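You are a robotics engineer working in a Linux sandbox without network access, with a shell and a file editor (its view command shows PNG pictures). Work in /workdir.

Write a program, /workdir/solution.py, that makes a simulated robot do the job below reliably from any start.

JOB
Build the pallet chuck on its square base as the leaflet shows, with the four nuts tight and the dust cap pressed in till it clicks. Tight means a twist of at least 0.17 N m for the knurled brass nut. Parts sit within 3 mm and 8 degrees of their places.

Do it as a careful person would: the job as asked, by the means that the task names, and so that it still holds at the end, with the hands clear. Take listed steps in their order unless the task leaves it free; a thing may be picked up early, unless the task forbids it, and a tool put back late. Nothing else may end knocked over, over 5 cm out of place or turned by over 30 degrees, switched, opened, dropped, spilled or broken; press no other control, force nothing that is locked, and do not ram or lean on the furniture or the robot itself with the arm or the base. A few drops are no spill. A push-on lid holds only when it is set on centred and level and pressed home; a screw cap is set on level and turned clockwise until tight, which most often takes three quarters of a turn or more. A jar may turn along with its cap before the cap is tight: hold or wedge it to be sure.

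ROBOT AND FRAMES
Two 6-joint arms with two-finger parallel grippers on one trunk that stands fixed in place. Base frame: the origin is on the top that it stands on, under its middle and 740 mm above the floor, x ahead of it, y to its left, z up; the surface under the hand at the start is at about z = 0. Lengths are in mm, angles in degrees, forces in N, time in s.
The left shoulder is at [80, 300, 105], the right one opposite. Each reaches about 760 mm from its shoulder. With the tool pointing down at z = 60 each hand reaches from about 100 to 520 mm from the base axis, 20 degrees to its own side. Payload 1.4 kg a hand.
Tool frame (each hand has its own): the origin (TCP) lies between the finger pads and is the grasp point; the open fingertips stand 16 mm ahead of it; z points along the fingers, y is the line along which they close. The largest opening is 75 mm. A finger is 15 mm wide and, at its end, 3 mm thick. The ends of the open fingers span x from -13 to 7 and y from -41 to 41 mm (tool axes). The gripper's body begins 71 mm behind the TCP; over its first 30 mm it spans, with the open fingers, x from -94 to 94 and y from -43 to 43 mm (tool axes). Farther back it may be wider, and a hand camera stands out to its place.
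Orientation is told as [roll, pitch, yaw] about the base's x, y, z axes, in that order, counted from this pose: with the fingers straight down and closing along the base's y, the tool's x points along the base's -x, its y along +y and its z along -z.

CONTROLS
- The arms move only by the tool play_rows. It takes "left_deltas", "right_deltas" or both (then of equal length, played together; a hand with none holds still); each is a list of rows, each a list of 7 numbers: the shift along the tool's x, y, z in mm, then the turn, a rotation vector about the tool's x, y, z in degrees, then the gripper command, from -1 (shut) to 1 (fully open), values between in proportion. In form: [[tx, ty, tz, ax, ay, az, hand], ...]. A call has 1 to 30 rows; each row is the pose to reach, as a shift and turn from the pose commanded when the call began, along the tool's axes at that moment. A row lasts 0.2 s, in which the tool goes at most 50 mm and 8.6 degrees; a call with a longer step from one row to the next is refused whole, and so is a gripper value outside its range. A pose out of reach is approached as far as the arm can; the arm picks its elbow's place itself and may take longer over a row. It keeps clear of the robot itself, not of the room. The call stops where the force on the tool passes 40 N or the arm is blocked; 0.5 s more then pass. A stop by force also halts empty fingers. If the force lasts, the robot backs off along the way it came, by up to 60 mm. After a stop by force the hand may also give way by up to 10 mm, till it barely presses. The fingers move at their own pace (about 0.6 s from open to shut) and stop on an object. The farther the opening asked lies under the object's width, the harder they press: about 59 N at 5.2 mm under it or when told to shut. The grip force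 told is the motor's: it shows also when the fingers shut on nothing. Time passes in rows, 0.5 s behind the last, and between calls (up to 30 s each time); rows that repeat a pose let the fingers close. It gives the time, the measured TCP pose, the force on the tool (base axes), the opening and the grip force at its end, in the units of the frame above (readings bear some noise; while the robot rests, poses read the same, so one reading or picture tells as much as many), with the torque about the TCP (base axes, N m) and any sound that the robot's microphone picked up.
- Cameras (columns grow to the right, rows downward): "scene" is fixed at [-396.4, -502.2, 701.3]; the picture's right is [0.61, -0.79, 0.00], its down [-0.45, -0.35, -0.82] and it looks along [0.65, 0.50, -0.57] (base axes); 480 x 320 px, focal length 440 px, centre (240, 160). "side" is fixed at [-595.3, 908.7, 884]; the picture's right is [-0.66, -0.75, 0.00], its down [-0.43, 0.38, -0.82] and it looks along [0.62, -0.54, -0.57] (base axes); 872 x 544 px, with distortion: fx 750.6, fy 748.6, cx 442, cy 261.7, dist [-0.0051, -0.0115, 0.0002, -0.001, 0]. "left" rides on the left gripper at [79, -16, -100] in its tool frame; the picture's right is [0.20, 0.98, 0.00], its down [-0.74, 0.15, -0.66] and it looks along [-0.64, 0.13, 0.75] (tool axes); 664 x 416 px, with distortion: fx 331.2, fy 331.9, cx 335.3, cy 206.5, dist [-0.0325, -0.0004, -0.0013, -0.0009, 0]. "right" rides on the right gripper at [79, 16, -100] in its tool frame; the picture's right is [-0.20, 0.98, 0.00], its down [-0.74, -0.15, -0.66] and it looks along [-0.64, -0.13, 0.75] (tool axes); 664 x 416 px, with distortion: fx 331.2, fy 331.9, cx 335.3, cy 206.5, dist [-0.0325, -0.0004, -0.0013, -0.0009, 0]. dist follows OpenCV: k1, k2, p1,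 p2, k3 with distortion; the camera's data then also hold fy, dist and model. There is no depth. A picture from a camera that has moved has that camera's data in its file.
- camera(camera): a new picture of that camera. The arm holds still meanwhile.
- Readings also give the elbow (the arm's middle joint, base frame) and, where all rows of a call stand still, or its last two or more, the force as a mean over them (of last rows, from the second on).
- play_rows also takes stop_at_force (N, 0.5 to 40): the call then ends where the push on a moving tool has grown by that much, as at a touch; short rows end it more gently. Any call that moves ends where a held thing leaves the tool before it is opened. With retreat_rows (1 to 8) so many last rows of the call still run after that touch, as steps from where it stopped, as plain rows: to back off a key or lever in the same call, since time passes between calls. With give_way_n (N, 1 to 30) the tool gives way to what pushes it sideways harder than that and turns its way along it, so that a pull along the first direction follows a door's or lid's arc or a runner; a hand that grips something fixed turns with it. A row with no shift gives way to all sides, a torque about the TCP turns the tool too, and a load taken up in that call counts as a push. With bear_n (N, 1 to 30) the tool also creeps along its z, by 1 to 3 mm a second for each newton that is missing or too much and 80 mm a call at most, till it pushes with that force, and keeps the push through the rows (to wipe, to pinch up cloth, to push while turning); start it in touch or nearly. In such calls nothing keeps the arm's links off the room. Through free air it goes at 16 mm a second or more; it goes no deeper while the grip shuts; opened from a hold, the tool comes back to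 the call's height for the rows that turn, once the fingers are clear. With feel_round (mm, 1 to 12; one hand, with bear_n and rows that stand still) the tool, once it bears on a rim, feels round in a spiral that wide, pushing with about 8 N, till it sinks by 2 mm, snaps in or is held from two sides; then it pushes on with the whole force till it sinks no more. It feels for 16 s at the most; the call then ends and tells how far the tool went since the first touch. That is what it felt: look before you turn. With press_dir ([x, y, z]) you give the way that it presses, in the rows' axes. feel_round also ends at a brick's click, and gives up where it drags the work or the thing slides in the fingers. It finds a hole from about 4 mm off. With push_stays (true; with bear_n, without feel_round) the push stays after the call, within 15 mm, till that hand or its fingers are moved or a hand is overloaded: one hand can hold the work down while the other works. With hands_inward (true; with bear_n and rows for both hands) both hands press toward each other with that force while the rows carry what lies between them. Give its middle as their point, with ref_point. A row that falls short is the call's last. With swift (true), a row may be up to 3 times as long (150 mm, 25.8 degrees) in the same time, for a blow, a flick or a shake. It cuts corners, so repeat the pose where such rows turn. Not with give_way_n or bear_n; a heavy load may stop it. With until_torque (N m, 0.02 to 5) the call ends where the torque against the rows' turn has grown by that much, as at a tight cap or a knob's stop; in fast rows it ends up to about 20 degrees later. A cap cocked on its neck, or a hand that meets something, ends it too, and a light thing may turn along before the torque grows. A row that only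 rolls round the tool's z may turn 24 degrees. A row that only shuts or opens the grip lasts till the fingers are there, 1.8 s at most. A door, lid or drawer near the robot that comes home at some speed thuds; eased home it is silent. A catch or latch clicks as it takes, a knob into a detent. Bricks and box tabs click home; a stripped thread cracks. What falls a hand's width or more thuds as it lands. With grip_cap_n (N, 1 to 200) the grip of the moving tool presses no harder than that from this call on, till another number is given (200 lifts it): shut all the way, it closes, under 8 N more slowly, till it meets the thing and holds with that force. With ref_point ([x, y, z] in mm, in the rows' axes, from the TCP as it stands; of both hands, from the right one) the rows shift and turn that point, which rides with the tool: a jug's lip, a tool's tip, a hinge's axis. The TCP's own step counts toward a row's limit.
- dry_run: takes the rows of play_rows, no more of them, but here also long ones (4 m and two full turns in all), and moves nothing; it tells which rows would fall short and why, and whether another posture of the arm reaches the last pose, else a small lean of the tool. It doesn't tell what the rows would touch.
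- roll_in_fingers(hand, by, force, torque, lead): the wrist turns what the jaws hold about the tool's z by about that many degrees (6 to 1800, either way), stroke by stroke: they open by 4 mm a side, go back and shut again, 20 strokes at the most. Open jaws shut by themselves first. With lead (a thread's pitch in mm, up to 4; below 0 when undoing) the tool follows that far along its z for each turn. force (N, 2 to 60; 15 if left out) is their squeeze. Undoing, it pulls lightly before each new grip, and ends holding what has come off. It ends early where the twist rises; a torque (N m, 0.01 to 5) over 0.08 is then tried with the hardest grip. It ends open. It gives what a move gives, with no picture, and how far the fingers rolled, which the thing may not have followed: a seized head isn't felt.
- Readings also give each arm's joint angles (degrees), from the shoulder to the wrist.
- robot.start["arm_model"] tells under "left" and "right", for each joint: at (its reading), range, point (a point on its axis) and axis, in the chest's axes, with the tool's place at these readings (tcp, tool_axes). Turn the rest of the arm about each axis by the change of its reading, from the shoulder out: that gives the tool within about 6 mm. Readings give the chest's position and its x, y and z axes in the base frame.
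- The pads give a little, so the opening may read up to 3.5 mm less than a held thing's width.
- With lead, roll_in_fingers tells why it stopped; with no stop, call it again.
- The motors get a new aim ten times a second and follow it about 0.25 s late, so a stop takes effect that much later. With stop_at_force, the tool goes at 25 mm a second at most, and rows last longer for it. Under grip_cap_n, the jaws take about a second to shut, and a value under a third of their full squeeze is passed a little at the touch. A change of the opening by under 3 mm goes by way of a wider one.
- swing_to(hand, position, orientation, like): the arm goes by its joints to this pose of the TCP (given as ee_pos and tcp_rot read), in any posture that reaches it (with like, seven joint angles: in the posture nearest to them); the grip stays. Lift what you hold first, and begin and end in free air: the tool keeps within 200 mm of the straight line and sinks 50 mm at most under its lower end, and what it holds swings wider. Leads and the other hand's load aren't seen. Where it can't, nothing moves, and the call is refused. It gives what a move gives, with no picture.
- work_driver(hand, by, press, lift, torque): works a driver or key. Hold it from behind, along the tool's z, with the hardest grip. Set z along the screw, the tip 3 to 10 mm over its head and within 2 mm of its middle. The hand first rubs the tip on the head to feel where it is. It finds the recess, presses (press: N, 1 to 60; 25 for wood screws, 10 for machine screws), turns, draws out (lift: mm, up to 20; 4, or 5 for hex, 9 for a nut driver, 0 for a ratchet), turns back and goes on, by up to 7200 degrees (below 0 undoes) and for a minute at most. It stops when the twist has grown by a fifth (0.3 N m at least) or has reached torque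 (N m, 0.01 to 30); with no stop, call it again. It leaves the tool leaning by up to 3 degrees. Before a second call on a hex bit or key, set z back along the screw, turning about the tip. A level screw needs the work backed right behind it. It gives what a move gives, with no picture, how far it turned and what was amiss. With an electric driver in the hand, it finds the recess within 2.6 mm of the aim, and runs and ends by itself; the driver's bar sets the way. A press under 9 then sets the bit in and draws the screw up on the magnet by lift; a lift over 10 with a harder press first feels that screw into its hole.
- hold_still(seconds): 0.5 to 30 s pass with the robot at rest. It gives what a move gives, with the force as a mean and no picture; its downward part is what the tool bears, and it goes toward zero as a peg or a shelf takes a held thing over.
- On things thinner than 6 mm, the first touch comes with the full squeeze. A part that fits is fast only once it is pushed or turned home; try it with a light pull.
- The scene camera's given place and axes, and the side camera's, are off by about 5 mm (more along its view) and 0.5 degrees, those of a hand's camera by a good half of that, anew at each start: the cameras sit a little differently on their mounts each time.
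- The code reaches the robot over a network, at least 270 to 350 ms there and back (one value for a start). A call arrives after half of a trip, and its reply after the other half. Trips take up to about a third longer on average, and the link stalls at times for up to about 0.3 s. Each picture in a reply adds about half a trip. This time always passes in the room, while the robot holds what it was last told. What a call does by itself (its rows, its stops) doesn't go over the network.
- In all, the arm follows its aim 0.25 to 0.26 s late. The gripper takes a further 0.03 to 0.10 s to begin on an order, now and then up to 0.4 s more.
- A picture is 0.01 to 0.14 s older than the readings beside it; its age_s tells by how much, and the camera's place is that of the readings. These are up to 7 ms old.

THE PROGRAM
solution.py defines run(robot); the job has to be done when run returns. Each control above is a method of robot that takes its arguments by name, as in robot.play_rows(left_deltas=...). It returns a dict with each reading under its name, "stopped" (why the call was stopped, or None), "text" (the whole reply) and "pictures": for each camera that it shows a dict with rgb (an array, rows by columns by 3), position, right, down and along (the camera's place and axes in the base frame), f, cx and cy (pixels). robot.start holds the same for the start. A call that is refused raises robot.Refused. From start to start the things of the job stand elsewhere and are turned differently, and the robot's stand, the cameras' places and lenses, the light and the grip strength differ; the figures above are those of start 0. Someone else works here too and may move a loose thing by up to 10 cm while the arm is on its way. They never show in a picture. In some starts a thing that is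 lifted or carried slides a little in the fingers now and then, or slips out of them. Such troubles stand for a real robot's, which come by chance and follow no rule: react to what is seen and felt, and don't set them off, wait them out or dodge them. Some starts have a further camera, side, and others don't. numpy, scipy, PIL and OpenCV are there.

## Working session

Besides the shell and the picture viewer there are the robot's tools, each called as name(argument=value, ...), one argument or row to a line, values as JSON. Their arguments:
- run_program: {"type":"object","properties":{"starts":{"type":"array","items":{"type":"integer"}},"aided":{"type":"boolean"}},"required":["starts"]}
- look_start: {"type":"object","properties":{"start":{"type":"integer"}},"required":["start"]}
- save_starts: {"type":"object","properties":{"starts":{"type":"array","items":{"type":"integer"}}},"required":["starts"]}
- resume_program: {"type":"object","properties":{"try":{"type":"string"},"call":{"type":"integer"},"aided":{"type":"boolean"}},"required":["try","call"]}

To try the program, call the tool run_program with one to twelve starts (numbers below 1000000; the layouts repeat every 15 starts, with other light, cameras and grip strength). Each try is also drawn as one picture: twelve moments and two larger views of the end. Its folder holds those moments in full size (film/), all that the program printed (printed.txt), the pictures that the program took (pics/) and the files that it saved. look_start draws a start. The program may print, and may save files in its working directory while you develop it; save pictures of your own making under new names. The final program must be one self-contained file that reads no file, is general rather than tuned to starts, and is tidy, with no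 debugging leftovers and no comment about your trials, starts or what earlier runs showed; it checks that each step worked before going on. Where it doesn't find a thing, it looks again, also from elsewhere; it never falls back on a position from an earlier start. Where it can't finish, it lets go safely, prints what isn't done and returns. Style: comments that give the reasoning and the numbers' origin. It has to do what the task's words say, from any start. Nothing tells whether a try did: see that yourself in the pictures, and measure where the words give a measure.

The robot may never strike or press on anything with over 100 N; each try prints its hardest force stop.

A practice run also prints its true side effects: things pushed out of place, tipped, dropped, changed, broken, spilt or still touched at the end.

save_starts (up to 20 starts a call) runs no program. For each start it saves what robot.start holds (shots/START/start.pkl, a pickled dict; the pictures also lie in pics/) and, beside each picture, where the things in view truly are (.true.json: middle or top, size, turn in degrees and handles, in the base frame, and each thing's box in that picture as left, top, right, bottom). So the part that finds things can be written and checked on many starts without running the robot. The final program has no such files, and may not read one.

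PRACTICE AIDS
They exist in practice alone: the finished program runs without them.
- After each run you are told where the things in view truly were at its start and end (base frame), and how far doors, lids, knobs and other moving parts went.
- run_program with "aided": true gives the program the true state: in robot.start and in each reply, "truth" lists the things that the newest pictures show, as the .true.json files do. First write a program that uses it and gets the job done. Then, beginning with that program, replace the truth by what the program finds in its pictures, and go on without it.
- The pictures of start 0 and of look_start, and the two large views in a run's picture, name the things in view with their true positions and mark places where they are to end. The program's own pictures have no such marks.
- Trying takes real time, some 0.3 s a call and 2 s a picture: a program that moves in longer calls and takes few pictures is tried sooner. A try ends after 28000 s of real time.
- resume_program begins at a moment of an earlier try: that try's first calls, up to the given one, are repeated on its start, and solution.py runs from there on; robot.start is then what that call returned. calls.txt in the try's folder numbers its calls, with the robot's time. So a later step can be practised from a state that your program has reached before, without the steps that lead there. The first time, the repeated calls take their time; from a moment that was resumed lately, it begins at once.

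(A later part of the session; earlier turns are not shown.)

```bash
cd /workdir && ls -la . src dev tmp runs && cat src/a_geom.py src/d_arm.py
```

```text
.:
total 48
drwxr-xr-x  9 agent agent 4096 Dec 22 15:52 .
drwxr-xr-x 22 root  root  4096 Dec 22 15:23 ..
drwxr-xr-x  2 agent agent 4096 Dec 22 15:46 dev
drwxr-xr-x  2 agent agent 4096 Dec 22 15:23 pics
drwxr-xr-x  9 agent agent 4096 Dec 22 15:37 runs
drwxr-xr-x 22 agent agent 4096 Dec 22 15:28 shots
-rw-r--r--  1 agent agent 5052 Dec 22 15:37 solution.py
drwxr-xr-x  2 agent agent 4096 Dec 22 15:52 src
drwxr-xr-x  3 agent agent 4096 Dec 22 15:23 start0
drwxr-xr-x  2 agent agent 4096 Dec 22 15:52 tmp

dev:
total 32
drwxr-xr-x 2 agent agent 4096 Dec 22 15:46 .
drwxr-xr-x 9 agent agent 4096 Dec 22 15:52 ..
-rw-r--r-- 1 agent agent 2646 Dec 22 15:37 e1.py
-rw-r--r-- 1 agent agent  890 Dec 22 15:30 ex.py
-rw-r--r-- 1 agent agent 1568 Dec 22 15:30 kin.py
-rw-r--r-- 1 agent agent  652 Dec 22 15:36 mont.py
-rw-r--r-- 1 agent agent 7384 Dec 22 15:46 vis.py

runs:
total 36
drwxr-xr-x 9 agent agent 4096 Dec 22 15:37 .
drwxr-xr-x 9 agent agent 4096 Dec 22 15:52 ..
drwxr-xr-x 3 agent agent 4096 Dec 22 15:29 002_start3
drwxr-xr-x 4 agent agent 4096 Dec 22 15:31 003_start0
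drwxr-xr-x 4 agent agent 4096 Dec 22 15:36 004_start0
drwxr-xr-x 4 agent agent 4096 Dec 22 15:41 005_start1
drwxr-xr-x 4 agent agent 4096 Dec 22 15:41 005_start14
drwxr-xr-x 4 agent agent 4096 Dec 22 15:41 005_start3
drwxr-xr-x 4 agent agent 4096 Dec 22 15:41 005_start4

src:
total 16
drwxr-xr-x 2 agent agent 4096 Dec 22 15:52 .
drwxr-xr-x 9 agent agent 4096 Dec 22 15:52 ..
-rw-r--r-- 1 agent agent 2623 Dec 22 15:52 a_geom.py
-rw-r--r-- 1 agent agent 3291 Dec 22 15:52 d_arm.py

tmp:
total 5636
drwxr-xr-x 2 agent agent    4096 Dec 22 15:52 .
drwxr-xr-x 9 agent agent    4096 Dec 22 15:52 ..
-rw-r--r-- 1 agent agent    1828 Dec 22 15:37 a.py
-rw-r--r-- 1 agent agent     695 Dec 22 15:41 b.py
-rw-r--r-- 1 agent agent  305563 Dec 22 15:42 basefits.pkl
-rw-r--r-- 1 agent agent  378298 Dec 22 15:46 basefits2.pkl
-rw-r--r-- 1 agent agent    1227 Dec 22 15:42 c.py
-rw-r--r-- 1 agent agent    2598 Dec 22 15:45 d.py
-rw-r--r-- 1 agent agent     741 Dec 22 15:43 e.py
-rw-r--r-- 1 agent agent    2008 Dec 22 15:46 f.py
-rw-r--r-- 1 agent agent    1754 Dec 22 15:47 g.py
-rw-r--r-- 1 agent agent    3276 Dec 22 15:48 h.py
-rw-r--r-- 1 agent agent    1155 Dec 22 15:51 i.py
-rw-r--r-- 1 agent agent    2221 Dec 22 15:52 j.py
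-rw-r--r-- 1 agent agent 1342942 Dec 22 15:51 m.png
-rw-r--r-- 1 agent agent  630235 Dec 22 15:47 m2.png
-rw-r--r-- 1 agent agent 2505339 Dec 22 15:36 m3.png
-rw-r--r-- 1 agent agent  552677 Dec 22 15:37 masks.pkl
"""Builds the pallet chuck on its base in the leaflet's order: seal, six springs, barrel,
piston, ball cage, cover, four nuts, four key blocks, dust cap.

The arms' readings are off by centimetres and degrees, while the fits have under a
millimetre of play. So everything rests on the hand cameras: the edges of a solid model of
each part are fitted to the pictures. Those fits calibrate the arms, find the parts, tell
how a part lies in the fingers, steer it to its seat and check that it got there.

Lengths are in mm, angles in degrees, forces in N. A pose is a 4 x 4 matrix.
"""
import cmath
import math
from collections import namedtuple

import cv2
import numpy as np
from scipy.spatial.transform import Rotation

# ------------------------------------------------------------------------------ geometry

UP = np.array([0., 0., 1.])
DOWN = np.diag([-1., 1., -1., 1.])  # the tool at roll = pitch = yaw = 0
norm = np.linalg.norm


def shift(x=0., y=0., z=0.):
    pose = np.eye(4)
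    pose[:3, 3] = x, y, z
    return pose


def turn(x=0., y=0., z=0.):
    """The turn by a rotation vector."""
    pose = np.eye(4)
    pose[:3, :3] = cv2.Rodrigues(np.radians([float(x), y, z]))[0]
    return pose


def step(six):
    """The pose for three numbers of shift and three of rotation vector."""
    pose = turn(*six[3:6])
    pose[:3, 3] = six[:3]
    return pose


def inv(pose):
    back = np.eye(4)
    back[:3, :3] = pose[:3, :3].T
    back[:3, 3] = -back[:3, :3] @ pose[:3, 3]
    return back


def between(start, end):
    """The six numbers for which start @ step(six) is end."""
    pose = inv(start) @ end
    return np.r_[pose[:3, 3], Rotation.from_matrix(pose[:3, :3]).as_rotvec(degrees=True)]


def apply(pose, points):
    return np.asarray(points, float) @ pose[:3, :3].T + pose[:3, 3]


def about(point, rotation):
    """A rotation in the base's axes, made about a point."""
    return shift(*point) @ rotation @ shift(*-np.asarray(point))


def unit(vectors):
    return vectors / np.maximum(norm(vectors, axis=-1, keepdims=True), 1e-9)


def wrap(angle, period=360.):
    return (angle + period / 2) % period - period / 2


def bearing(vector):
    return math.degrees(math.atan2(vector[1], vector[0]))


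def yaw_of(pose):
    return bearing(pose[:, 0])


def tilt_of(pose):
    return math.degrees(math.acos(np.clip(pose[2, 2], -1, 1)))


def upright(pose, z):
    """The same place and heading, standing level at the height z."""
    return shift(*pose[:2, 3], z) @ turn(z=yaw_of(pose))


class Trouble(Exception):
    """A step did not go as planned; whoever catches this looks again and retries."""


# ---------------------------------------------------------------------------------- arms

class Linkage:
    """Closed-form kinematics of one arm, with the sizes from the robot's arm model.

    A posture q is (swing, shoulder, elbow, wrist pitch, wrist lean, roll). It is zero with
    the upper arm upright, the forearm ahead and the fingers down; the joints turn about
    z, y, y, y, x and z. Points in the arm's plane are complex: height + i * reach.
    """
    AXES = np.eye(3)[[2, 1, 1, 1, 0, 2]]
    ZERO = np.array([0., 0., 90., 90., 90., 0.])  # the joints' readings in that posture

    def __init__(self, model, chest):
        real = [i for i, axis in enumerate(model['axis']) if any(axis)]
        at, limits, points, axes = (np.array(model[key], float)[real]
                                    for key in ('at', 'range', 'point', 'axis'))
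        moved, joints, signs = shift(*chest), [], []
        for point, axis, angle, own in zip(points, axes, self.ZERO - at, self.AXES):
            joints.append(apply(moved, point))
            signs.append(np.sign(moved[:3, :3] @ axis @ own))
            moved = moved @ about(point, turn(*unit(axis) * angle))
        self.limits = np.sort((limits - self.ZERO[:, None]) * np.array(signs)[:, None]).T
        self.foot = joints[0] * [1, 1, 0]
        wrist = np.r_[joints[5][:2], joints[4][2]]  # where the last two axes cross
        self.hand = shift(*apply(moved, model['tcp']) - wrist) @ DOWN
        plane = [complex(p[2], p[0] - self.foot[0]) for p in (*joints[1:4], wrist)]
        self.links = np.diff(plane, prepend=0)

    def joints(self, q):
        """The shoulder, the elbow, the wrist's pitch joint and the wrist's centre."""
        plane = np.cumsum(self.links * np.exp(1j * np.radians(np.cumsum([0, *q[1:4]]))))
        swing = math.radians(q[0])
        return self.foot + np.array([plane.imag * math.cos(swing),
                                     plane.imag * math.sin(swing), plane.real]).T

    def forward(self, q):
        pose = turn(z=q[0]) @ turn(y=q[1] + q[2] + q[3]) @ turn(x=q[4]) @ turn(z=q[5])
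        pose[:3, 3] = self.joints(q)[3]
        return pose @ self.hand

    def inverse(self, pose):
        """The elbow-up posture, whatever the joints' limits; None if it is too far."""
        wrist = pose @ inv(self.hand)
        x, y, z = wrist[:3, 3] - self.foot
        swing = bearing((x, y))
        rest = turn(z=-swing) @ wrist
        pitch = math.atan2(rest[0, 2], rest[2, 2])
        mount, upper, fore, last = self.links
        span = complex(z, math.hypot(x, y)) - mount - last * cmath.exp(1j * pitch)
        cosine = (abs(span) ** 2 + abs(upper) ** 2 - abs(fore) ** 2) / (2 * abs(span * upper))
        if abs(cosine) >= 1:
            return None
        shoulder = cmath.phase(span / upper) - math.acos(cosine)
        forearm = cmath.phase((span - upper * cmath.exp(1j * shoulder)) / fore)
        return np.array([swing, *np.degrees([
            shoulder, forearm - shoulder, pitch - forearm,
            -math.asin(max(-1, min(1, rest[1, 2]))), math.atan2(rest[1, 0], rest[1, 1])])])

    def margin(self, q):
        """How far a posture is from the nearest joint limit."""
        return -90. if q is None else min((q - self.limits[0]).min(), (self.limits[1] - q).min())
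```

```bash
cd /workdir && cat dev/vis.py dev/mont.py && cat solution.py
```

```text
import numpy as np, cv2
from kin import *
from scipy.optimize import least_squares
class Pic:
    def __init__(s,p):
        s.rgb=p['rgb']; s.f=np.array([p['f'],p.get('fy',p['f'])]); s.c=np.array([p['cx'],p['cy']])-.5
        s.d=np.array(p.get('dist',np.zeros(5)),float)
        s.R=Rot.from_matrix(np.array([p['right'],p['down'],p['along']]).T).as_matrix(); s.t=np.array(p['position'],float)
        s.T=H(s.R,s.t)
        s.im=cv2.GaussianBlur(np.sqrt(s.rgb.astype(np.float32))*16,(0,0),.6)
    def proj(s,X):
        x=X[...,0]/X[...,2]; y=X[...,1]/X[...,2]; r=np.minimum(x*x+y*y,3); k1,k2,p1,p2,_=s.d
        g=1+k1*r+k2*r*r
        return np.stack([x*g+2*p1*x*y+p2*(r+2*x*x),y*g+p1*(r+2*y*y)+2*p2*x*y],-1)*s.f+s.c
    def ray(s,uv):
        K=np.array([[s.f[0],0,s.c[0]],[0,s.f[1],s.c[1]],[0,0,1]])
        u=cv2.undistortPoints(np.array(uv,float).reshape(-1,1,2),K,s.d).reshape(-1,2)
        return np.c_[u,np.ones(len(u))]
    def sample(s,uv,im=None):
        uv=uv.astype(np.float32); return cv2.remap(s.im if im is None else im,uv[...,0],uv[...,1],cv2.INTER_LINEAR,borderMode=cv2.BORDER_REPLICATE)
def H(R=np.eye(3),t=(0,0,0)):
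    T=np.eye(4); T[:3,:3]=R; T[:3,3]=t; return T
inv=np.linalg.inv
def ap(T,X): return X@T[:3,:3].T+T[:3,3]
# prism: (solid, cx, cy, a, b(0 => round), z0, z1)
def inside(parts,X):
    r=np.zeros(X.shape[:-1],bool)
    for solid,cx,cy,a,b,z0,z1 in parts:
        x=X[...,0]-cx;y=X[...,1]-cy
        m=((np.abs(x)<a)&(np.abs(y)<b) if b else x*x+y*y<a*a)&(X[...,2]>z0)&(X[...,2]<z1)
        r=r|m if solid else r&~m
    return r
def edges(parts,eye,ref=None,bottom=True):
    P=[];Tn=[];I=[]
    for i,(solid,cx,cy,a,b,z0,z1) in enumerate(parts):
        ra,rb,rh=(a,b,z1-z0) if ref is None else (ref[i][3],ref[i][4],ref[i][6]-ref[i][5])
        if b:
            xy=[];tt=[]
            for sx,sy in((1,0),(0,1),(-1,0),(0,-1)):
                u=np.linspace(-.85,.85,int(4+(rb if sx else ra)/3))
                xy.append(np.c_[a*(sx-sy*u),b*(sy+sx*u)]);tt.append(np.tile([-sy,sx],(len(u),1)))
            xy=np.vstack(xy);tt=np.vstack(tt)
            sil=np.array([[a,b],[a,-b],[-a,b],[-a,-b]]) if ra<30 else np.zeros((0,2))
        else:
            t=np.linspace(0,2*np.pi,int(10+1.8*ra),endpoint=False)
            xy=a*np.c_[np.cos(t),np.sin(t)];tt=np.c_[-np.sin(t),np.cos(t)]
            d=np.hypot(eye[0]-cx,eye[1]-cy); t=np.arctan2(eye[1]-cy,eye[0]-cx)+np.arccos(min(1,ra/d))*np.array([1,-1])
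            sil=a*np.c_[np.cos(t),np.sin(t)]
        for j,z in enumerate((z1,z0) if bottom else (z1,)):
            P.append(np.c_[xy+[cx,cy],np.full(len(xy),z)]);Tn.append(np.c_[tt,np.zeros(len(xy))]);I+=[(i,j)]*len(xy)
        if solid:
            z=z0+(z1-z0)*np.linspace(.12,.88,int(1+rh/3))
            for q in sil:
                P.append(np.c_[np.tile(q+[cx,cy],(len(z),1)),z]);Tn.append(np.tile([0,0,1.],(len(z),1)));I+=[(i,2)]*len(z)
    return np.vstack(P),np.vstack(Tn),np.array(I)
STEPS=np.r_[np.geomspace(.6,8,8),np.arange(10,120,2.5)]
def visible(parts,P,eye):
    d=eye-P; d/=np.linalg.norm(d,axis=1)[:,None]
    return ~inside(parts,P[:,None]+d[:,None]*STEPS[:,None]).any(1)
def search(pic,T,P,Tn,w,mask=None):
    uv=pic.proj(ap(T,P)); t=pic.proj(ap(T,P+.1*Tn))-uv; t/=np.linalg.norm(t,axis=1)[:,None]; n=np.c_[t[:,1],-t[:,0]]
    s=np.arange(-w-1,w+1.01,.5)
    prof=sum(pic.sample(uv[:,None]+n[:,None]*s[:,None]+t[:,None]*k) for k in(-1,0,1))/3
    g=np.linalg.norm(prof[:,2:]-prof[:,:-2],axis=2); s=s[1:-1]
    pk=(g[:,1:-1]>=g[:,2:])&(g[:,1:-1]>g[:,:-2])
    k=np.argmax(pk*g[:,1:-1]*np.exp(-.5*(s[1:-1]/w)**2),1)+1; i=np.arange(len(k))
    a,b,c=g[i,k-1],g[i,k],g[i,k+1]
    off=s[k]+.25*np.clip((a-c)/np.minimum(a-2*b+c,-1e-6),-1,1)
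    h,wd=pic.rgb.shape[:2]
    ok=pk[i,k-1]&(b>5)&(uv[:,0]>3)&(uv[:,1]>3)&(uv[:,0]<wd-4)&(uv[:,1]<h-4)
    if mask is not None: ok&=pic.sample(uv[:,None],mask)[:,0]==0
    return uv+n*off[:,None],n,ok,b
def dT(x): return H(rv(x[3:6]),x[:3])
def draw(pic,items,scale=3,crop=None):
    im=cv2.resize(pic.rgb,None,fx=scale,fy=scale,interpolation=cv2.INTER_CUBIC); U=[]
    for parts,T in items:
        eye=inv(T)[:3,3];P,Tn,I=edges(parts,eye); v=visible(parts,P,eye)
        uv=(pic.proj(ap(T,P[v]))+.5)*scale-.5; U.append(uv)
        for u in uv: cv2.circle(im,(int(round(u[0])),int(round(u[1]))),1,(0,255,0),-1)
    if crop:
        U=np.vstack(U);c=((U.min(0)+U.max(0))/2).astype(int)
        x=np.clip(c[0]-crop//2,0,im.shape[1]-crop);y=np.clip(c[1]-crop//2,0,im.shape[0]-crop)
        im=im[y:y+crop,x:x+crop]
    return im[::-1,::-1]
def measure(model,p0,pics,Ts,masks,ws=(10,6,4,3,2,2),use=lambda I:np.ones(len(I),bool),prior=.05,pw=.02):
    p=np.array(p0,float);Ts=list(Ts);Ts0=Ts;ref=model(p)
    for it,w in enumerate(ws):
        C=[]
        for pic,T,m in zip(pics,Ts,masks):
            eye=inv(T)[:3,3];P,Tn,I=edges(model(p),eye,ref)
            uv,n,ok,b=search(pic,T,P,Tn,w,m); ok&=visible(model(p),P,eye)&use(I);C.append((eye,uv,n,ok))
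        def res(x):
            r=[(x[:len(p)]-p0)*prior]
            for k,(pic,T,(eye,uv,n,ok)) in enumerate(zip(pics,Ts,C)):
                P=edges(model(x[:len(p)]),eye,ref)[0]
                r.append(((pic.proj(ap(T@dT(x[len(p)+6*k:]),P))-uv)*n).sum(1)[ok])
            r.append(np.concatenate([(lambda E:np.r_[E[:3,3],rlog(E[:3,:3])])(inv(T0)@T@dT(x[len(p)+6*k:]))*pw for k,(T0,T) in enumerate(zip(Ts0,Ts))]))
            return np.concatenate(r)
        s=least_squares(res,np.r_[p,np.zeros(6*len(Ts))],loss='cauchy',f_scale=w/6,max_nfev=15)
        Ts=[T@dT(s.x[len(p)+6*k:]) for k,T in enumerate(Ts)];p=s.x[:len(p)]
    print(p.round(2),'med',np.median(np.abs(s.fun)).round(3),len(s.fun))
    return p,Ts
def field(pic,blur=1.5):
    gx=cv2.Sobel(pic.im,cv2.CV_32F,1,0)/8; gy=cv2.Sobel(pic.im,cv2.CV_32F,0,1)/8
    a=(gx*gx).sum(2);b=(gy*gy).sum(2);c=(gx*gy).sum(2)
    F=np.dstack([a-b,2*c])/(a+b+60)[...,None]
    return cv2.GaussianBlur(F,(0,0),blur)
def coarse(pic,F,parts,T,r,step,zs=(0,)):
    eye=inv(T)[:3,3];P,Tn,I=edges(parts,eye,bottom=False);v=visible(parts,P,eye);P,Tn=P[v],Tn[v]
    uv=pic.proj(ap(T,P)); t=pic.proj(ap(T,P+.1*Tn))-uv; th=2*np.arctan2(t[:,1],t[:,0]); m=-np.c_[np.cos(th),np.sin(th)]
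    g=np.arange(-r,r+.1,step); D=np.array([(x,y,z) for x in g for y in g for z in zs])
    uv=pic.proj(ap(T,P[None]+D[:,None])).astype(np.float32)
    sc=(cv2.remap(F,uv[...,0],uv[...,1],cv2.INTER_LINEAR)*m).sum(2).mean(1); k=sc.argmax()
    return T@H(t=D[k]),sc[k]
def fit(pic,parts,T,mask,ws=(8,6,4,3,2,2),sig=(20,20,20,5,5,5),use=lambda I:I[:,1]!=1):
    x=np.zeros(6);T0=T;W0=np.diag(1/np.array(sig,float)**2)
    for w in ws:
        eye=inv(T)[:3,3];P,Tn,I=edges(parts,eye);v=visible(parts,P,eye)&use(I);P,Tn=P[v],Tn[v]
        uv,n,ok,b=search(pic,T,P,Tn,w,mask);P,uv,n=P[ok],uv[ok],n[ok]
        f=lambda x:((pic.proj(ap(T0@dT(x),P))-uv)*n).sum(1)
        r=f(x);J=np.array([(f(x+d*.01)-r)/.01 for d in np.eye(6)]).T
        for it in range(5):
            wt=1/(1+(r/(w/5))**2)**(1 if it<2 else 2); A=J.T@(J*wt[:,None])+W0
            x=x-np.linalg.solve(A,J.T@(wt*r)+W0@x); r=f(x)
        T=T0@dT(x)
    return T,(np.abs(r)<.6).sum()/v.sum(),A
def base(p=(20,33.6,31,22,6.4,52,3,80)):
    h,rb,hb,rp,ap_,sx,rs,zs=p
    return [(1,0,0,65,65,0,h),(1,0,0,rb,0,h,hb)]+[(0,rp*np.cos(t),rp*np.sin(t),ap_,0,hb-12,hb) for t in np.arange(6)*np.pi/3]+[(1,a*sx,b*sx,rs,0,h,zs) for a in(1,-1) for b in(1,-1)]
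import cv2,numpy as np
def mont(ims,cols,out='tmp/m.png',scale=1.0,labels=None):
    ims=[np.ascontiguousarray(i) for i in ims]
    h=max(i.shape[0] for i in ims); w=max(i.shape[1] for i in ims)
    rows=-(-len(ims)//cols); M=np.zeros((rows*h,cols*w,3),np.uint8)
    for k,i in enumerate(ims): M[k//cols*h:k//cols*h+i.shape[0],k%cols*w:k%cols*w+i.shape[1]]=i
    if scale!=1: M=cv2.resize(M,None,fx=scale,fy=scale,interpolation=cv2.INTER_CUBIC if scale>1 else cv2.INTER_AREA)
    if labels:
        for k,l in enumerate(labels): cv2.putText(M,str(l),(int(k%cols*w*scale)+3,int(k//cols*h*scale)+14),0,.45,(0,255,255),1)
    cv2.imwrite(out,M[:,:,::-1])
import numpy as np
from scipy.spatial.transform import Rotation as Rot
R0 = np.diag([-1., 1., -1.])
def rv(v): return Rot.from_rotvec(np.radians(v)).as_matrix()
def rlog(R): return np.degrees(Rot.from_matrix(R).as_rotvec())
def rpy2R(a): return Rot.from_euler('xyz', a, degrees=True).as_matrix() @ R0
def R2rpy(R): return Rot.from_matrix(R @ R0).as_euler('xyz', degrees=True)
class Kin:
    def __init__(s, m, chest):
        s.idx=[0,1,3,4,5,6]
        s.q0=np.array(m['at'])[s.idx]; s.lim=np.array(m['range'])[s.idx]
        s.P=np.array(m['point'])[s.idx]+chest; s.A=np.array(m['axis'])[s.idx]
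        s.A/=np.linalg.norm(s.A,axis=1)[:,None]
        s.p=np.array(m['tcp'])+chest; s.R=Rot.from_matrix(np.array(m['tool_axes']).T).as_matrix()
    def fk(s,q,full=False):
        R=np.eye(3); t=np.zeros(3); Ps=[];As=[]
        for i in range(6):
            Ps.append(R@s.P[i]+t); As.append(R@s.A[i])
            Ri=rv(s.A[i]*(q[i]-s.q0[i]))
            t=R@(s.P[i]-Ri@s.P[i])+t; R=R@Ri
        if full: return R@s.p+t,R@s.R,np.array(Ps),np.array(As)
        return R@s.p+t,R@s.R
    def ik(s,p,R,q=None):
        q=np.array(s.q0 if q is None else q,float)
        for it in range(60):
            pp,RR,P,A=s.fk(q,True)
            e=np.r_[p-pp,np.radians(rlog(R@RR.T))*200]
            if np.abs(e).max()<0.05: break
            J=np.vstack([np.cross(A,pp-P).T,A.T*200])
            dq=np.degrees(np.linalg.solve(J.T@J+25*np.eye(6),J.T@e))
            dq*=min(1,25/np.abs(dq).max())
            q=np.clip(q+dq,s.lim[:,0],s.lim[:,1])
        return q,np.abs(e).max()
import sys, pickle, numpy as np
class Arm:
    def __init__(s, robot, name):
        s.r=robot; s.n=name; s.last=robot.start; s.g=1.0
        s.cp,s.cR=s.pose()
    def pose(s): return np.array(s.last[s.n+'_ee_pos']), rpy2R(s.last[s.n+'_tcp_rot'])
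    def swing(s,p,rpy):
        s.last=s.r.swing_to(hand=s.n,position=list(map(float,p)),orientation=list(map(float,rpy)))
        s.cp,s.cR=np.array(p,float),rpy2R(rpy); return s.last
    def go(s,p,R,g=None,step=40,**kw):
        if g is not None: s.g=g
        d=s.cR.T@(np.array(p)-s.cp); a=rlog(s.cR.T@R)
        n=int(max(1,np.ceil(np.linalg.norm(d)/step),np.ceil(np.linalg.norm(a)/8)))
        rows=[[*map(float,d*k/n),*map(float,a*k/n),s.g] for k in range(1,n+1)]
        s.last=s.r.play_rows(**{s.n+'_deltas':rows},**kw)
        s.cp,s.cR=np.array(p,float),R
        return s.last
import time
def run(robot):
    t0=time.time()
    K={h:Kin(robot.start['arm_model'][h],np.array([0,0,105.])) for h in ('left','right')}
    A={h:Arm(robot,h) for h in K}
    SH={'left':np.array([60,300.]),'right':np.array([60,-300.])}
    log=[]; steps=[]
    B=[t for t in robot.start['truth'] if 'base' in t['name']][0]
    def snap(h,tag):
        c=robot.camera(camera=h); log.append(dict(tag=tag,h=h,r=A[h].last,c=c))
    def shot(h,p,R,tag,pic=True):
        d=np.array(p[:2])-SH[h]; ax=np.array([d[1],-d[0],0])/np.linalg.norm(d)
        for t in range(0,50,2):
            q,e=K[h].ik(np.array(p,float),rv(ax*t)@R)
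            if e<.2 and q[3]<86: break
        else: print('no reach',tag,p); return
        try: r=A[h].swing(p,R2rpy(rv(ax*t)@R))
        except robot.Refused as ex: print('refused',tag,ex); return
        if pic: snap(h,tag)
        return True
    rng=np.random.default_rng(0)
    for h in K:
        sg=1 if h=='left' else -1
        shot(h,[300,300*sg,150],R0,'open')
        for g in (0.3,-.4,-1):
            A[h].go(A[h].cp,A[h].cR,g); snap(h,'fing')
        for az,r,dys in ((40,250,(110,0,-110)),(0,340,(60,-60)),(-45,300,(100,0,-100))):
            for dy in dys:
                a=np.radians(az*sg); shot(h,[*(SH[h]+r*np.array([np.cos(a),np.sin(a)])),165],rpy2R([0,0,(az+dy)*sg]),'survey')
        A[h].go(A[h].cp,A[h].cR,1)
        c=np.array(B['centre'][:2]); d=c-SH[h]; az=np.degrees(np.arctan2(d[1],d[0]))
        if np.linalg.norm(d)<520:
          for dy in (-100,-50,0,50,100):
            yaw=az+dy; u=np.array([np.cos(np.radians(yaw)),np.sin(np.radians(yaw))])
            shot(h,[*(c-u*rng.uniform(-10,60)),rng.uniform(135,150)],rpy2R([rng.uniform(-12,12),rng.uniform(-12,12),yaw]),'base')
          if shot(h,[*c,135],rv(np.array([d[1],-d[0],0])/np.linalg.norm(d)*(6 if np.linalg.norm(d)<400 else 28))@rpy2R([0,0,az]),'base'):
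            p,R=A[h].cp,A[h].cR
            for k in range(6):
              for s in (1,-1):
                x=np.zeros(6); x[k]=s*(6 if k<3 else 3)
                if np.linalg.norm(d)<420:
                    A[h].go(p+R@x[:3],R@rv(x[3:])); A[h].go(p,R); snap(h,'hyst')
        shot(h,[330,300*sg,120],R0,'',False)
        p,R=A[h].cp,A[h].cR
        if h=='left':
          for k in range(3):
            for v in list(np.arange(0,4.1,.5))+list(np.arange(3.5,-4.1,-.5))+[0,10,0,-10,0]:
                x=np.zeros(3);x[k]=v
                r=A[h].go(p+x,R); steps.append((k,v,r['time'],np.array(r[h+'_ee_pos'])-p,r[h+'_tcp_rot'],r[h+'_wrist_force'],r[h+'_joint angles']))
    pickle.dump((robot.start,log,steps),open('log.pkl','wb'))
    print(len(log),time.time()-t0)
```

View /workdir/start0/pics/000_side.png

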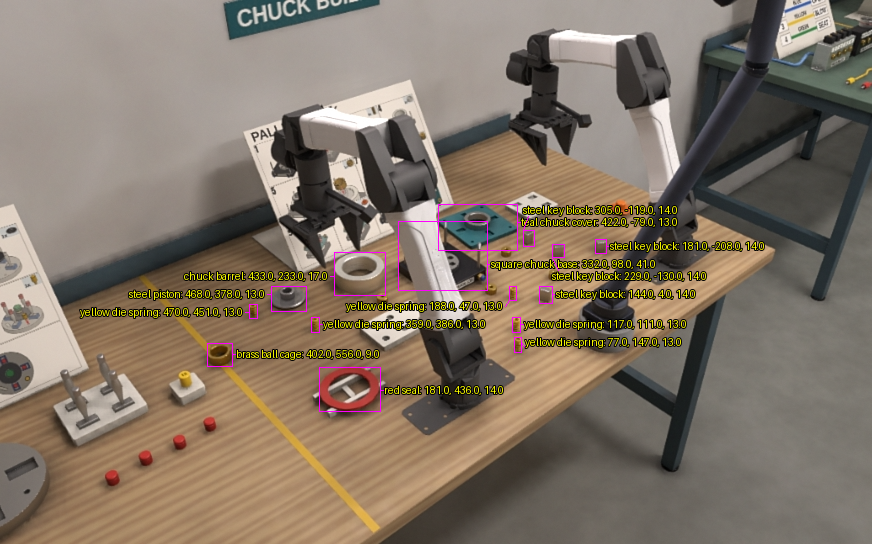

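```bash
cd /workdir && cat tmp/h.py; echo ------; cat tmp/d.py; echo -----; cat tmp/f.py; python -c "
import pickle,sys
sys.path.insert(0,'dev')
from mont import mont
log=pickle.load(open('runs/004_start0/log.pkl','rb'))
print(len(log),type(log[0]), log[0].keys() if hasattr(log[0],'keys') else [type(x) for x in log[0]])
s=pickle.load(open('shots/0/start.pkl','rb'))
print(s.keys())
import json
print(open('shots/0/pics/'+[f for f in __import__('os').listdir('shots/0/pics') if 'true' in f][0]).read()[:3000])
"
```

```text
import sys,pickle; sys.path.insert(0,'dev')
from mont import *; from vis import *
from scipy.sparse import lil_matrix
np.set_printoptions(suppress=True,precision=2,linewidth=200)
M={h:H(Rot.from_matrix(np.array([[.203*s,.979,0],[-.738,.153*s,-.657],[-.643,.133*s,.754]]).T).as_matrix(),[79,-16*s,-100]) for h,s in(('left',1),('right',-1))}
def px(x,y,ox=0,oy=0): return [663.5-((x-ox+.5)/1.4),415.5-((y-oy+.5)/1.4)]
cams=[]
for s in range(20):
    d=pickle.load(open(f'shots/{s}/start.pkl','rb'))
    for h in M:
        V=[(Pic(d['pictures'][h]),d[h+'_gripper_width'])]
        if s in(1,3,4,14):
            L=pickle.load(open(f'runs/005_start{s}/log.pkl','rb'))[1]
            V+=[(Pic(l['c']['pictures'][h]),l['r'][h+'_gripper_width']) for l in L if l['h']==h and l['tag'] in('fing','survey')][:5]
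        cams.append((h,V))
def verts(p): return np.array([[p[0],p[1],-38],p[2:5],[p[5],p[3],p[4]],[p[5],p[6],p[4]],p[7:10],[p[10],p[11],-55]])
NS=[14,4,1,8,14]
def pts(p,w):
    v=verts(p);P=[];T=[];S=[]
    for sg in(1,-1):
        u=(v+[0,w/2*(1+p[12]/100),0])*[1,sg,1]
        for k,n in enumerate(NS):
            if k<2 and w<45: continue
            t=(np.arange(n)+1)/(n+1);P.append(u[k]+t[:,None]*(u[k+1]-u[k]));T.append(np.tile((u[k+1]-u[k])/np.linalg.norm(u[k+1]-u[k])*sg,(n,1)))
    return np.vstack(P),np.vstack(T)
p=np.array([-43,1.5,-6,0,16,6.5,2,9,6.4,-14,13,24,0.]);p0=p.copy()
g=np.arange(-9,9.1,.75);D=np.array([(x,y,z) for x in g for y in g for z in np.arange(-9,9.1,3)])
X=np.zeros((len(cams),6))
for rnd in range(2):
  for k,(h,V) in enumerate(cams):
    sc=0
    for pic,w in V[:1]:
        P,T=pts(p,w);Pc=ap(inv(M[h]),P);uv=pic.proj(Pc);t=pic.proj(ap(inv(M[h]),P+T*.1))-uv;t/=np.linalg.norm(t,axis=1)[:,None];n=np.c_[t[:,1],-t[:,0]]
        uv=pic.proj(Pc[None]-D[:,None]);G=np.log(pic.rgb[...,0].astype(np.float32)+20)
        sc=sc+np.clip(pic.sample(uv+n*2.5,G)-pic.sample(uv-n*2.5,G),-.4,.4).mean(1)
    j=np.abs(sc).argmax();X[k]=np.r_[D[j],0,0,0]
  for wd in(8,5,3,2):
    C=[[(pic,w)+search(pic,inv(M[h]@dT(X[k])),*pts(p,w),wd)[:3] for pic,w in V] for k,(h,V) in enumerate(cams)]
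    def rk(k,p,x): return np.concatenate([((pic.proj(ap(inv(M[cams[k][0]]@dT(x)),pts(p,w)[0]))-uv)*n).sum(1)[ok] for pic,w,uv,n,ok in C[k]]+[x/np.array([2,2,3,.3,.3,.3])*.3,(p-p0)*.01])
    ns=np.cumsum([0]+[len(rk(k,p,X[k])) for k in range(len(cams))]);sp=lil_matrix((ns[-1],13+X.size));sp[:,:13]=1
    for k in range(len(cams)): sp[ns[k]:ns[k+1],13+6*k:19+6*k]=1
    s=least_squares(lambda x:np.concatenate([rk(k,x[:13],x[13+6*k:19+6*k]) for k in range(len(cams))]),np.r_[p,X.ravel()],jac_sparsity=sp,loss='soft_l1',f_scale=.5,max_nfev=60,x_scale='jac')
    p=s.x[:13];X=s.x[13:].reshape(-1,6);print(p,np.median(np.abs(s.fun)))
    if wd==5 and rnd==1:
        for h,V in cams:
            for pic,w in V: pic.im=cv2.GaussianBlur((pic.rgb.astype(np.float32)/128)**2.2*128,(0,0),.6)
print(X[0::2].mean(0),X[1::2].mean(0),X.std(0));print(X[[2,3,6,7,8,9,28,29]])
ims=[]
for k,j in((2,0),(3,1),(29,0),(4,0)):
    h,V=cams[k];pic,w=V[j];im=cv2.resize(pic.rgb,None,fx=2,fy=2)
    for u in (pic.proj(ap(inv(M[h]@dT(X[k])),pts(p,w)[0]))*2+.5).round().astype(int): cv2.circle(im,tuple(map(int,u)),2,(0,255,0),-1)
    ims.append(im[200:][::-1,::-1])
mont(ims,2,scale=.7)
------
import sys,pickle; sys.path.insert(0,'dev')
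from mont import *; from vis import *
np.set_printoptions(suppress=True,precision=2,linewidth=200)
masks=pickle.load(open('tmp/masks.pkl','rb'))
out=pickle.load(open('tmp/basefits.pkl','rb'))
def rq(r,h): return np.array(r[h+'_joint angles'])[[0,1,3,4,5,6]]
def rT(r,h): return H(rpy2R(r[h+'_tcp_rot']),r[h+'_ee_pos'])
def model(K,x,r,h,C):
    q=rq(r,h);p,R=K.fk(q);p2,R2=K.fk(q+x[:6])
    return H(R2,p2)@inv(H(R,p))@C@dT(x[6:12])
def calib(K,O,h,sig,TB):
    def res(x,raw=False):
        r=[x/sig];R=[]
        for i,tag,T,A,rd,C,_ in O:
            E=inv(T)@inv(model(K,x,rd,h,C))@TB@dT(x[12:18]); e=np.r_[E[:3,3],rlog(E[:3,:3])];R.append(e)
            r.append(e/np.array([.5,.5,.5,.15,.15,.15])*(.3 if tag=='hyst' else 1))
        return np.array(R) if raw else np.concatenate(r)
    s=least_squares(res,np.zeros(18));return s.x,res(s.x,1)
sig=np.r_[[3]*6,[3]*3,[.4]*3,[.3]*3,[.02]*2,.3]
X={};allp=[]
for s in (1,3,4,14):
    st,L,S=pickle.load(open(f'runs/005_start{s}/log.pkl','rb'))
    for h in('left','right'):
        K=Kin(out[s][h],np.array([0,0,105.]));O=out[s,h];TB=O[0][-1]@H(t=[0,6.5,0])
        for it in range(2):
          x,r=calib(K,O,h,sig,TB);O=[]
          for i,l in enumerate(L):
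            if l['h']!=h or l['tag'] not in('base','hyst','survey'): continue
            pic=Pic(l['c']['pictures'][h]);T=inv(model(K,x,l['r'],h,pic.T))@TB
            c=ap(T,np.array([0,0,33.]));u=pic.proj(c)
            if c[2]<50 or not(0<u[0]<664 and -20<u[1]<416): continue
            m=masks[h] if l['tag']!='survey' else None
            T,q,A=fit(pic,base(),T,m,ws=(10,8,6,4,3,2,2))
            if q>.45: O.append((i,l['tag'],T,A,l['r'],pic.T,TB))
        out[s,h]=O
        x,r=calib(K,O,h,sig,TB);X[s,h]=x
        print(s,h,len(O),x[:6],x[6:12],x[12:15],'rms',r.std(0))
        if s==14 and h=='right':
            for o,e in zip(O,r): print(o[1],rq(o[4],h),e,(inv(rT(o[4],h))@o[5])[:3,3])
pickle.dump((out,X),open('tmp/basefits2.pkl','wb'))
ims=[]
for s,c in((2,'side'),(13,'side'),(3,'side'),(8,'side')):
    d=pickle.load(open(f'shots/{s}/start.pkl','rb'));p=Pic(d['pictures'][c]);T=inv(p.T)@rT(d,'right')
    im=cv2.resize((255*(p.rgb/255)**.6).astype(np.uint8),None,fx=3,fy=3,interpolation=cv2.INTER_CUBIC)
    for (a,b),col in(((94,43),(255,0,0)),((43,94),(0,255,0))):
        cv2.polylines(im,[(p.proj(ap(T,np.array([[a,b,-71],[a,-b,-71],[-a,-b,-71],[-a,b,-71.]])))*3).astype(np.int32)],True,col)
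    u=(p.proj(ap(T,np.array([0,0,-90.])))*3).astype(int);ims.append(im[max(0,u[1]-280):u[1]+280,u[0]-240:u[0]+240])
mont(ims,4)
-----
import sys,pickle; sys.path.insert(0,'dev')
from mont import *; from vis import *
np.set_printoptions(suppress=True,precision=2,linewidth=200)
src=open('tmp/d.py').read(); exec(src[src.index('def rq'):src.index('X={}')])
out,X=pickle.load(open('tmp/basefits2.pkl','rb'));masks=pickle.load(open('tmp/masks.pkl','rb'))
V=[]
for s in (1,3,4):
    st,L,S=pickle.load(open(f'runs/005_start{s}/log.pkl','rb'))
    for l in L:
        h=l['h']
        if (s,h)==(4,'left') or l['tag'] in('hyst','fing'): continue
        pic=Pic(l['c']['pictures'][h]);K=Kin(out[s][h],np.array([0,0,105.]))
        V.append((pic,model(K,X[s,h],l['r'],h,pic.T),st['truth'],masks[h] if l['tag']!='survey' else None))
def ring(p): return [(1,0,0,p[0],0,p[2],p[3]),(0,0,0,p[1],0,p[2],p[3])]
def piston(p): return [(1,0,0,p[0],0,0,p[1]),(1,0,0,p[2],0,p[1],25),(0,0,0,p[3],0,10,25)]
def cover(p):
    t,R,r,hx,hr,sc,sa,sb=p
    return [(1,0,0,65,65,0,t),(1,0,0,R,0,t,25),(0,0,0,r,0,0,25)]+[(0,a*hx,b*hx,hr,0,0,t) for a in(1,-1) for b in(1,-1)]+[(0,a*sc,0,sa,sb,t-7,t) for a in(1,-1)]+[(0,0,a*sc,sb,sa,t-7,t) for a in(1,-1)]
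ims=[];lab=[]
for name,m,p0 in(('seal',lambda p:ring([49,p[0],12,16]),[34.5]),('barrel',lambda p:ring([49,p[0],0,34]),[35]),('cage',lambda p:ring([20,p[0],0,18]),[15]),('piston',piston,[33.5,9,14,9]),('cover',cover,[12,28,21,52,3.6,43,10.5,6.5])):
    C=[]
    for pic,Cw,tr,mk in V:
        t=[t for t in tr if name in t['name']][0];T=inv(Cw)@H(rv([0,0,t['yaw']]),[*t['centre'][:2],0]);u=pic.proj(T[:3,3])
        if not(80<T[2,3]<360 and 30<u[0]<630 and 30<u[1]<380): continue
        T,sc=coarse(pic,field(pic),m(p0),T,10,1);C.append((sc,pic,T,mk))
    C=sorted(C,key=lambda c:-c[0])[:5];print(name,[round(c[0],2) for c in C])
    p,Ts=measure(m,p0,[c[1] for c in C],[c[2] for c in C],[c[3] for c in C],ws=(5,4,3,2),pw=np.array([.02,.02,.1,.5,.5,.1]),use=lambda I:(I[:,1]!=1)|(I[:,0]<2))
    for c,T in list(zip(C,Ts))[:2]: ims.append(draw(c[1],[(m(p),T)],4 if name in('cage','piston') else 2,400))
mont(ims,5)
22 <class 'dict'> dict_keys(['tag', 'h', 'r', 'c'])
dict_keys(['stopped', 'text', 'time', 'left_ee_pos', 'left_tcp_rot', 'left_wrist_force', 'left_moment', 'left_gripper_width', 'left_grasp_force', 'left_joint angles', 'left_elbow', 'right_ee_pos', 'right_tcp_rot', 'right_wrist_force', 'right_moment', 'right_gripper_width', 'right_grasp_force', 'right_joint angles', 'right_elbow', 'chest position', 'chest axes', 'pictures', 'arm_model'])
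{"time_s": 0.0, "things": [{"name": "square chuck base", "centre": [332.0, 98.0, 41.0], "size": [130.0, 143.0, 81.0], "yaw": -91.0, "tilt": 0, "foot_top_z": [0.0, 81.0], "box": [398, 221, 487, 290]}, {"name": "yellow die spring", "centre": [188.0, 47.0, 13.0], "size": [12.0, 12.0, 25.0], "yaw": -55.0, "tilt": 0, "foot_top_z": [0.0, 25.0], "box": [509, 286, 516, 300]}, {"name": "yellow die spring", "centre": [77.0, 147.0, 13.0], "size": [12.0, 12.0, 25.0], "yaw": -102.0, "tilt": 0, "foot_top_z": [0.0, 25.0], "box": [514, 337, 521, 352]}, {"name": "yellow die spring", "centre": [117.0, 111.0, 13.0], "size": [12.0, 12.0, 25.0], "yaw": -55.0, "tilt": 0, "foot_top_z": [0.0, 25.0], "box": [512, 317, 520, 332]}, {"name": "yellow die spring", "centre": [359.0, 386.0, 13.0], "size": [12.0, 12.0, 25.0], "yaw": -73.0, "tilt": 0, "foot_top_z": [0.0, 25.0], "box": [311, 317, 319, 332]}, {"name": "yellow die spring", "centre": [470.0, 451.0, 13.0], "size": [12.0, 12.0, 25.0], "yaw": -109.0, "tilt": 0, "foot_top_z": [0.0, 25.0], "box": [249, 304, 257, 318]}, {"name": "yellow die spring", "centre": [455.0, 87.0, 13.0], "size": [12.0, 12.0, 25.0], "yaw": -1.0, "tilt": 0, "foot_top_z": [0.0, 25.0]}, {"name": "red seal", "centre": [181.0, 436.0, 14.0], "size": [98.0, 98.0, 4.0], "yaw": -92.0, "tilt": 0, "foot_top_z": [12.0, 16.0], "box": [319, 367, 380, 411]}, {"name": "chuck barrel", "centre": [433.0, 233.0, 17.0], "size": [98.0, 98.0, 34.0], "yaw": -95.0, "tilt": 0, "foot_top_z": [0.0, 34.0], "box": [334, 252, 385, 295]}, {"name": "steel piston", "centre": [468.0, 378.0, 13.0], "size": [67.0, 67.0, 25.0], "yaw": -98.0, "tilt": 0, "foot_top_z": [0.0, 25.0], "box": [271, 286, 306, 311]}, {"name": "brass ball cage", "centre": [402.0, 556.0, 9.0], "size": [40.0, 40.0, 18.0], "yaw": -68.0, "tilt":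 0, "foot_top_z": [0.0, 18.0], "box": [207, 343, 232, 366]}, {"name": "teal chuck cover", "centre": [422.0, -79.0, 13.0], "size": [130.0, 130.0, 25.0], "yaw": -96.0, "tilt": 0, "foot_top_z": [0.0, 25.0], "box": [438, 204, 517, 250]}, {"name": "steel key block", "centre": [144.0, 4.0, 14.0], "size": [20.0, 12.0, 27.0], "yaw": 21.0, "tilt": 0, "foot_top_z": [0.0, 27.0], "box": [539, 286, 552, 303]}, {"name": "steel key block", "centre": [229.0, -130.0, 14.0], "size": [20.0, 12.0, 27.0], "yaw": -128.0, "tilt": 0, "foot_top_z": [0.0, 27.0], "box": [552, 244, 564, 257]}, {"name": "steel key block", "centre": [181.0, -208.0, 14.0], "size": [20.0, 12.0, 27.0], "yaw": 63.0, "tilt": 0, "foot_top_z": [0.0, 27.0], "box": [595, 239, 606, 253]}, {"name": "steel key block", "centre": [305.0, -119.0, 14.0], "size": [20.0, 12.0, 27.0], "yaw": 90.0, "tilt": 0, "foot_top_z": [0.0, 27.0], "box": [523, 230, 534, 246]}]}
```

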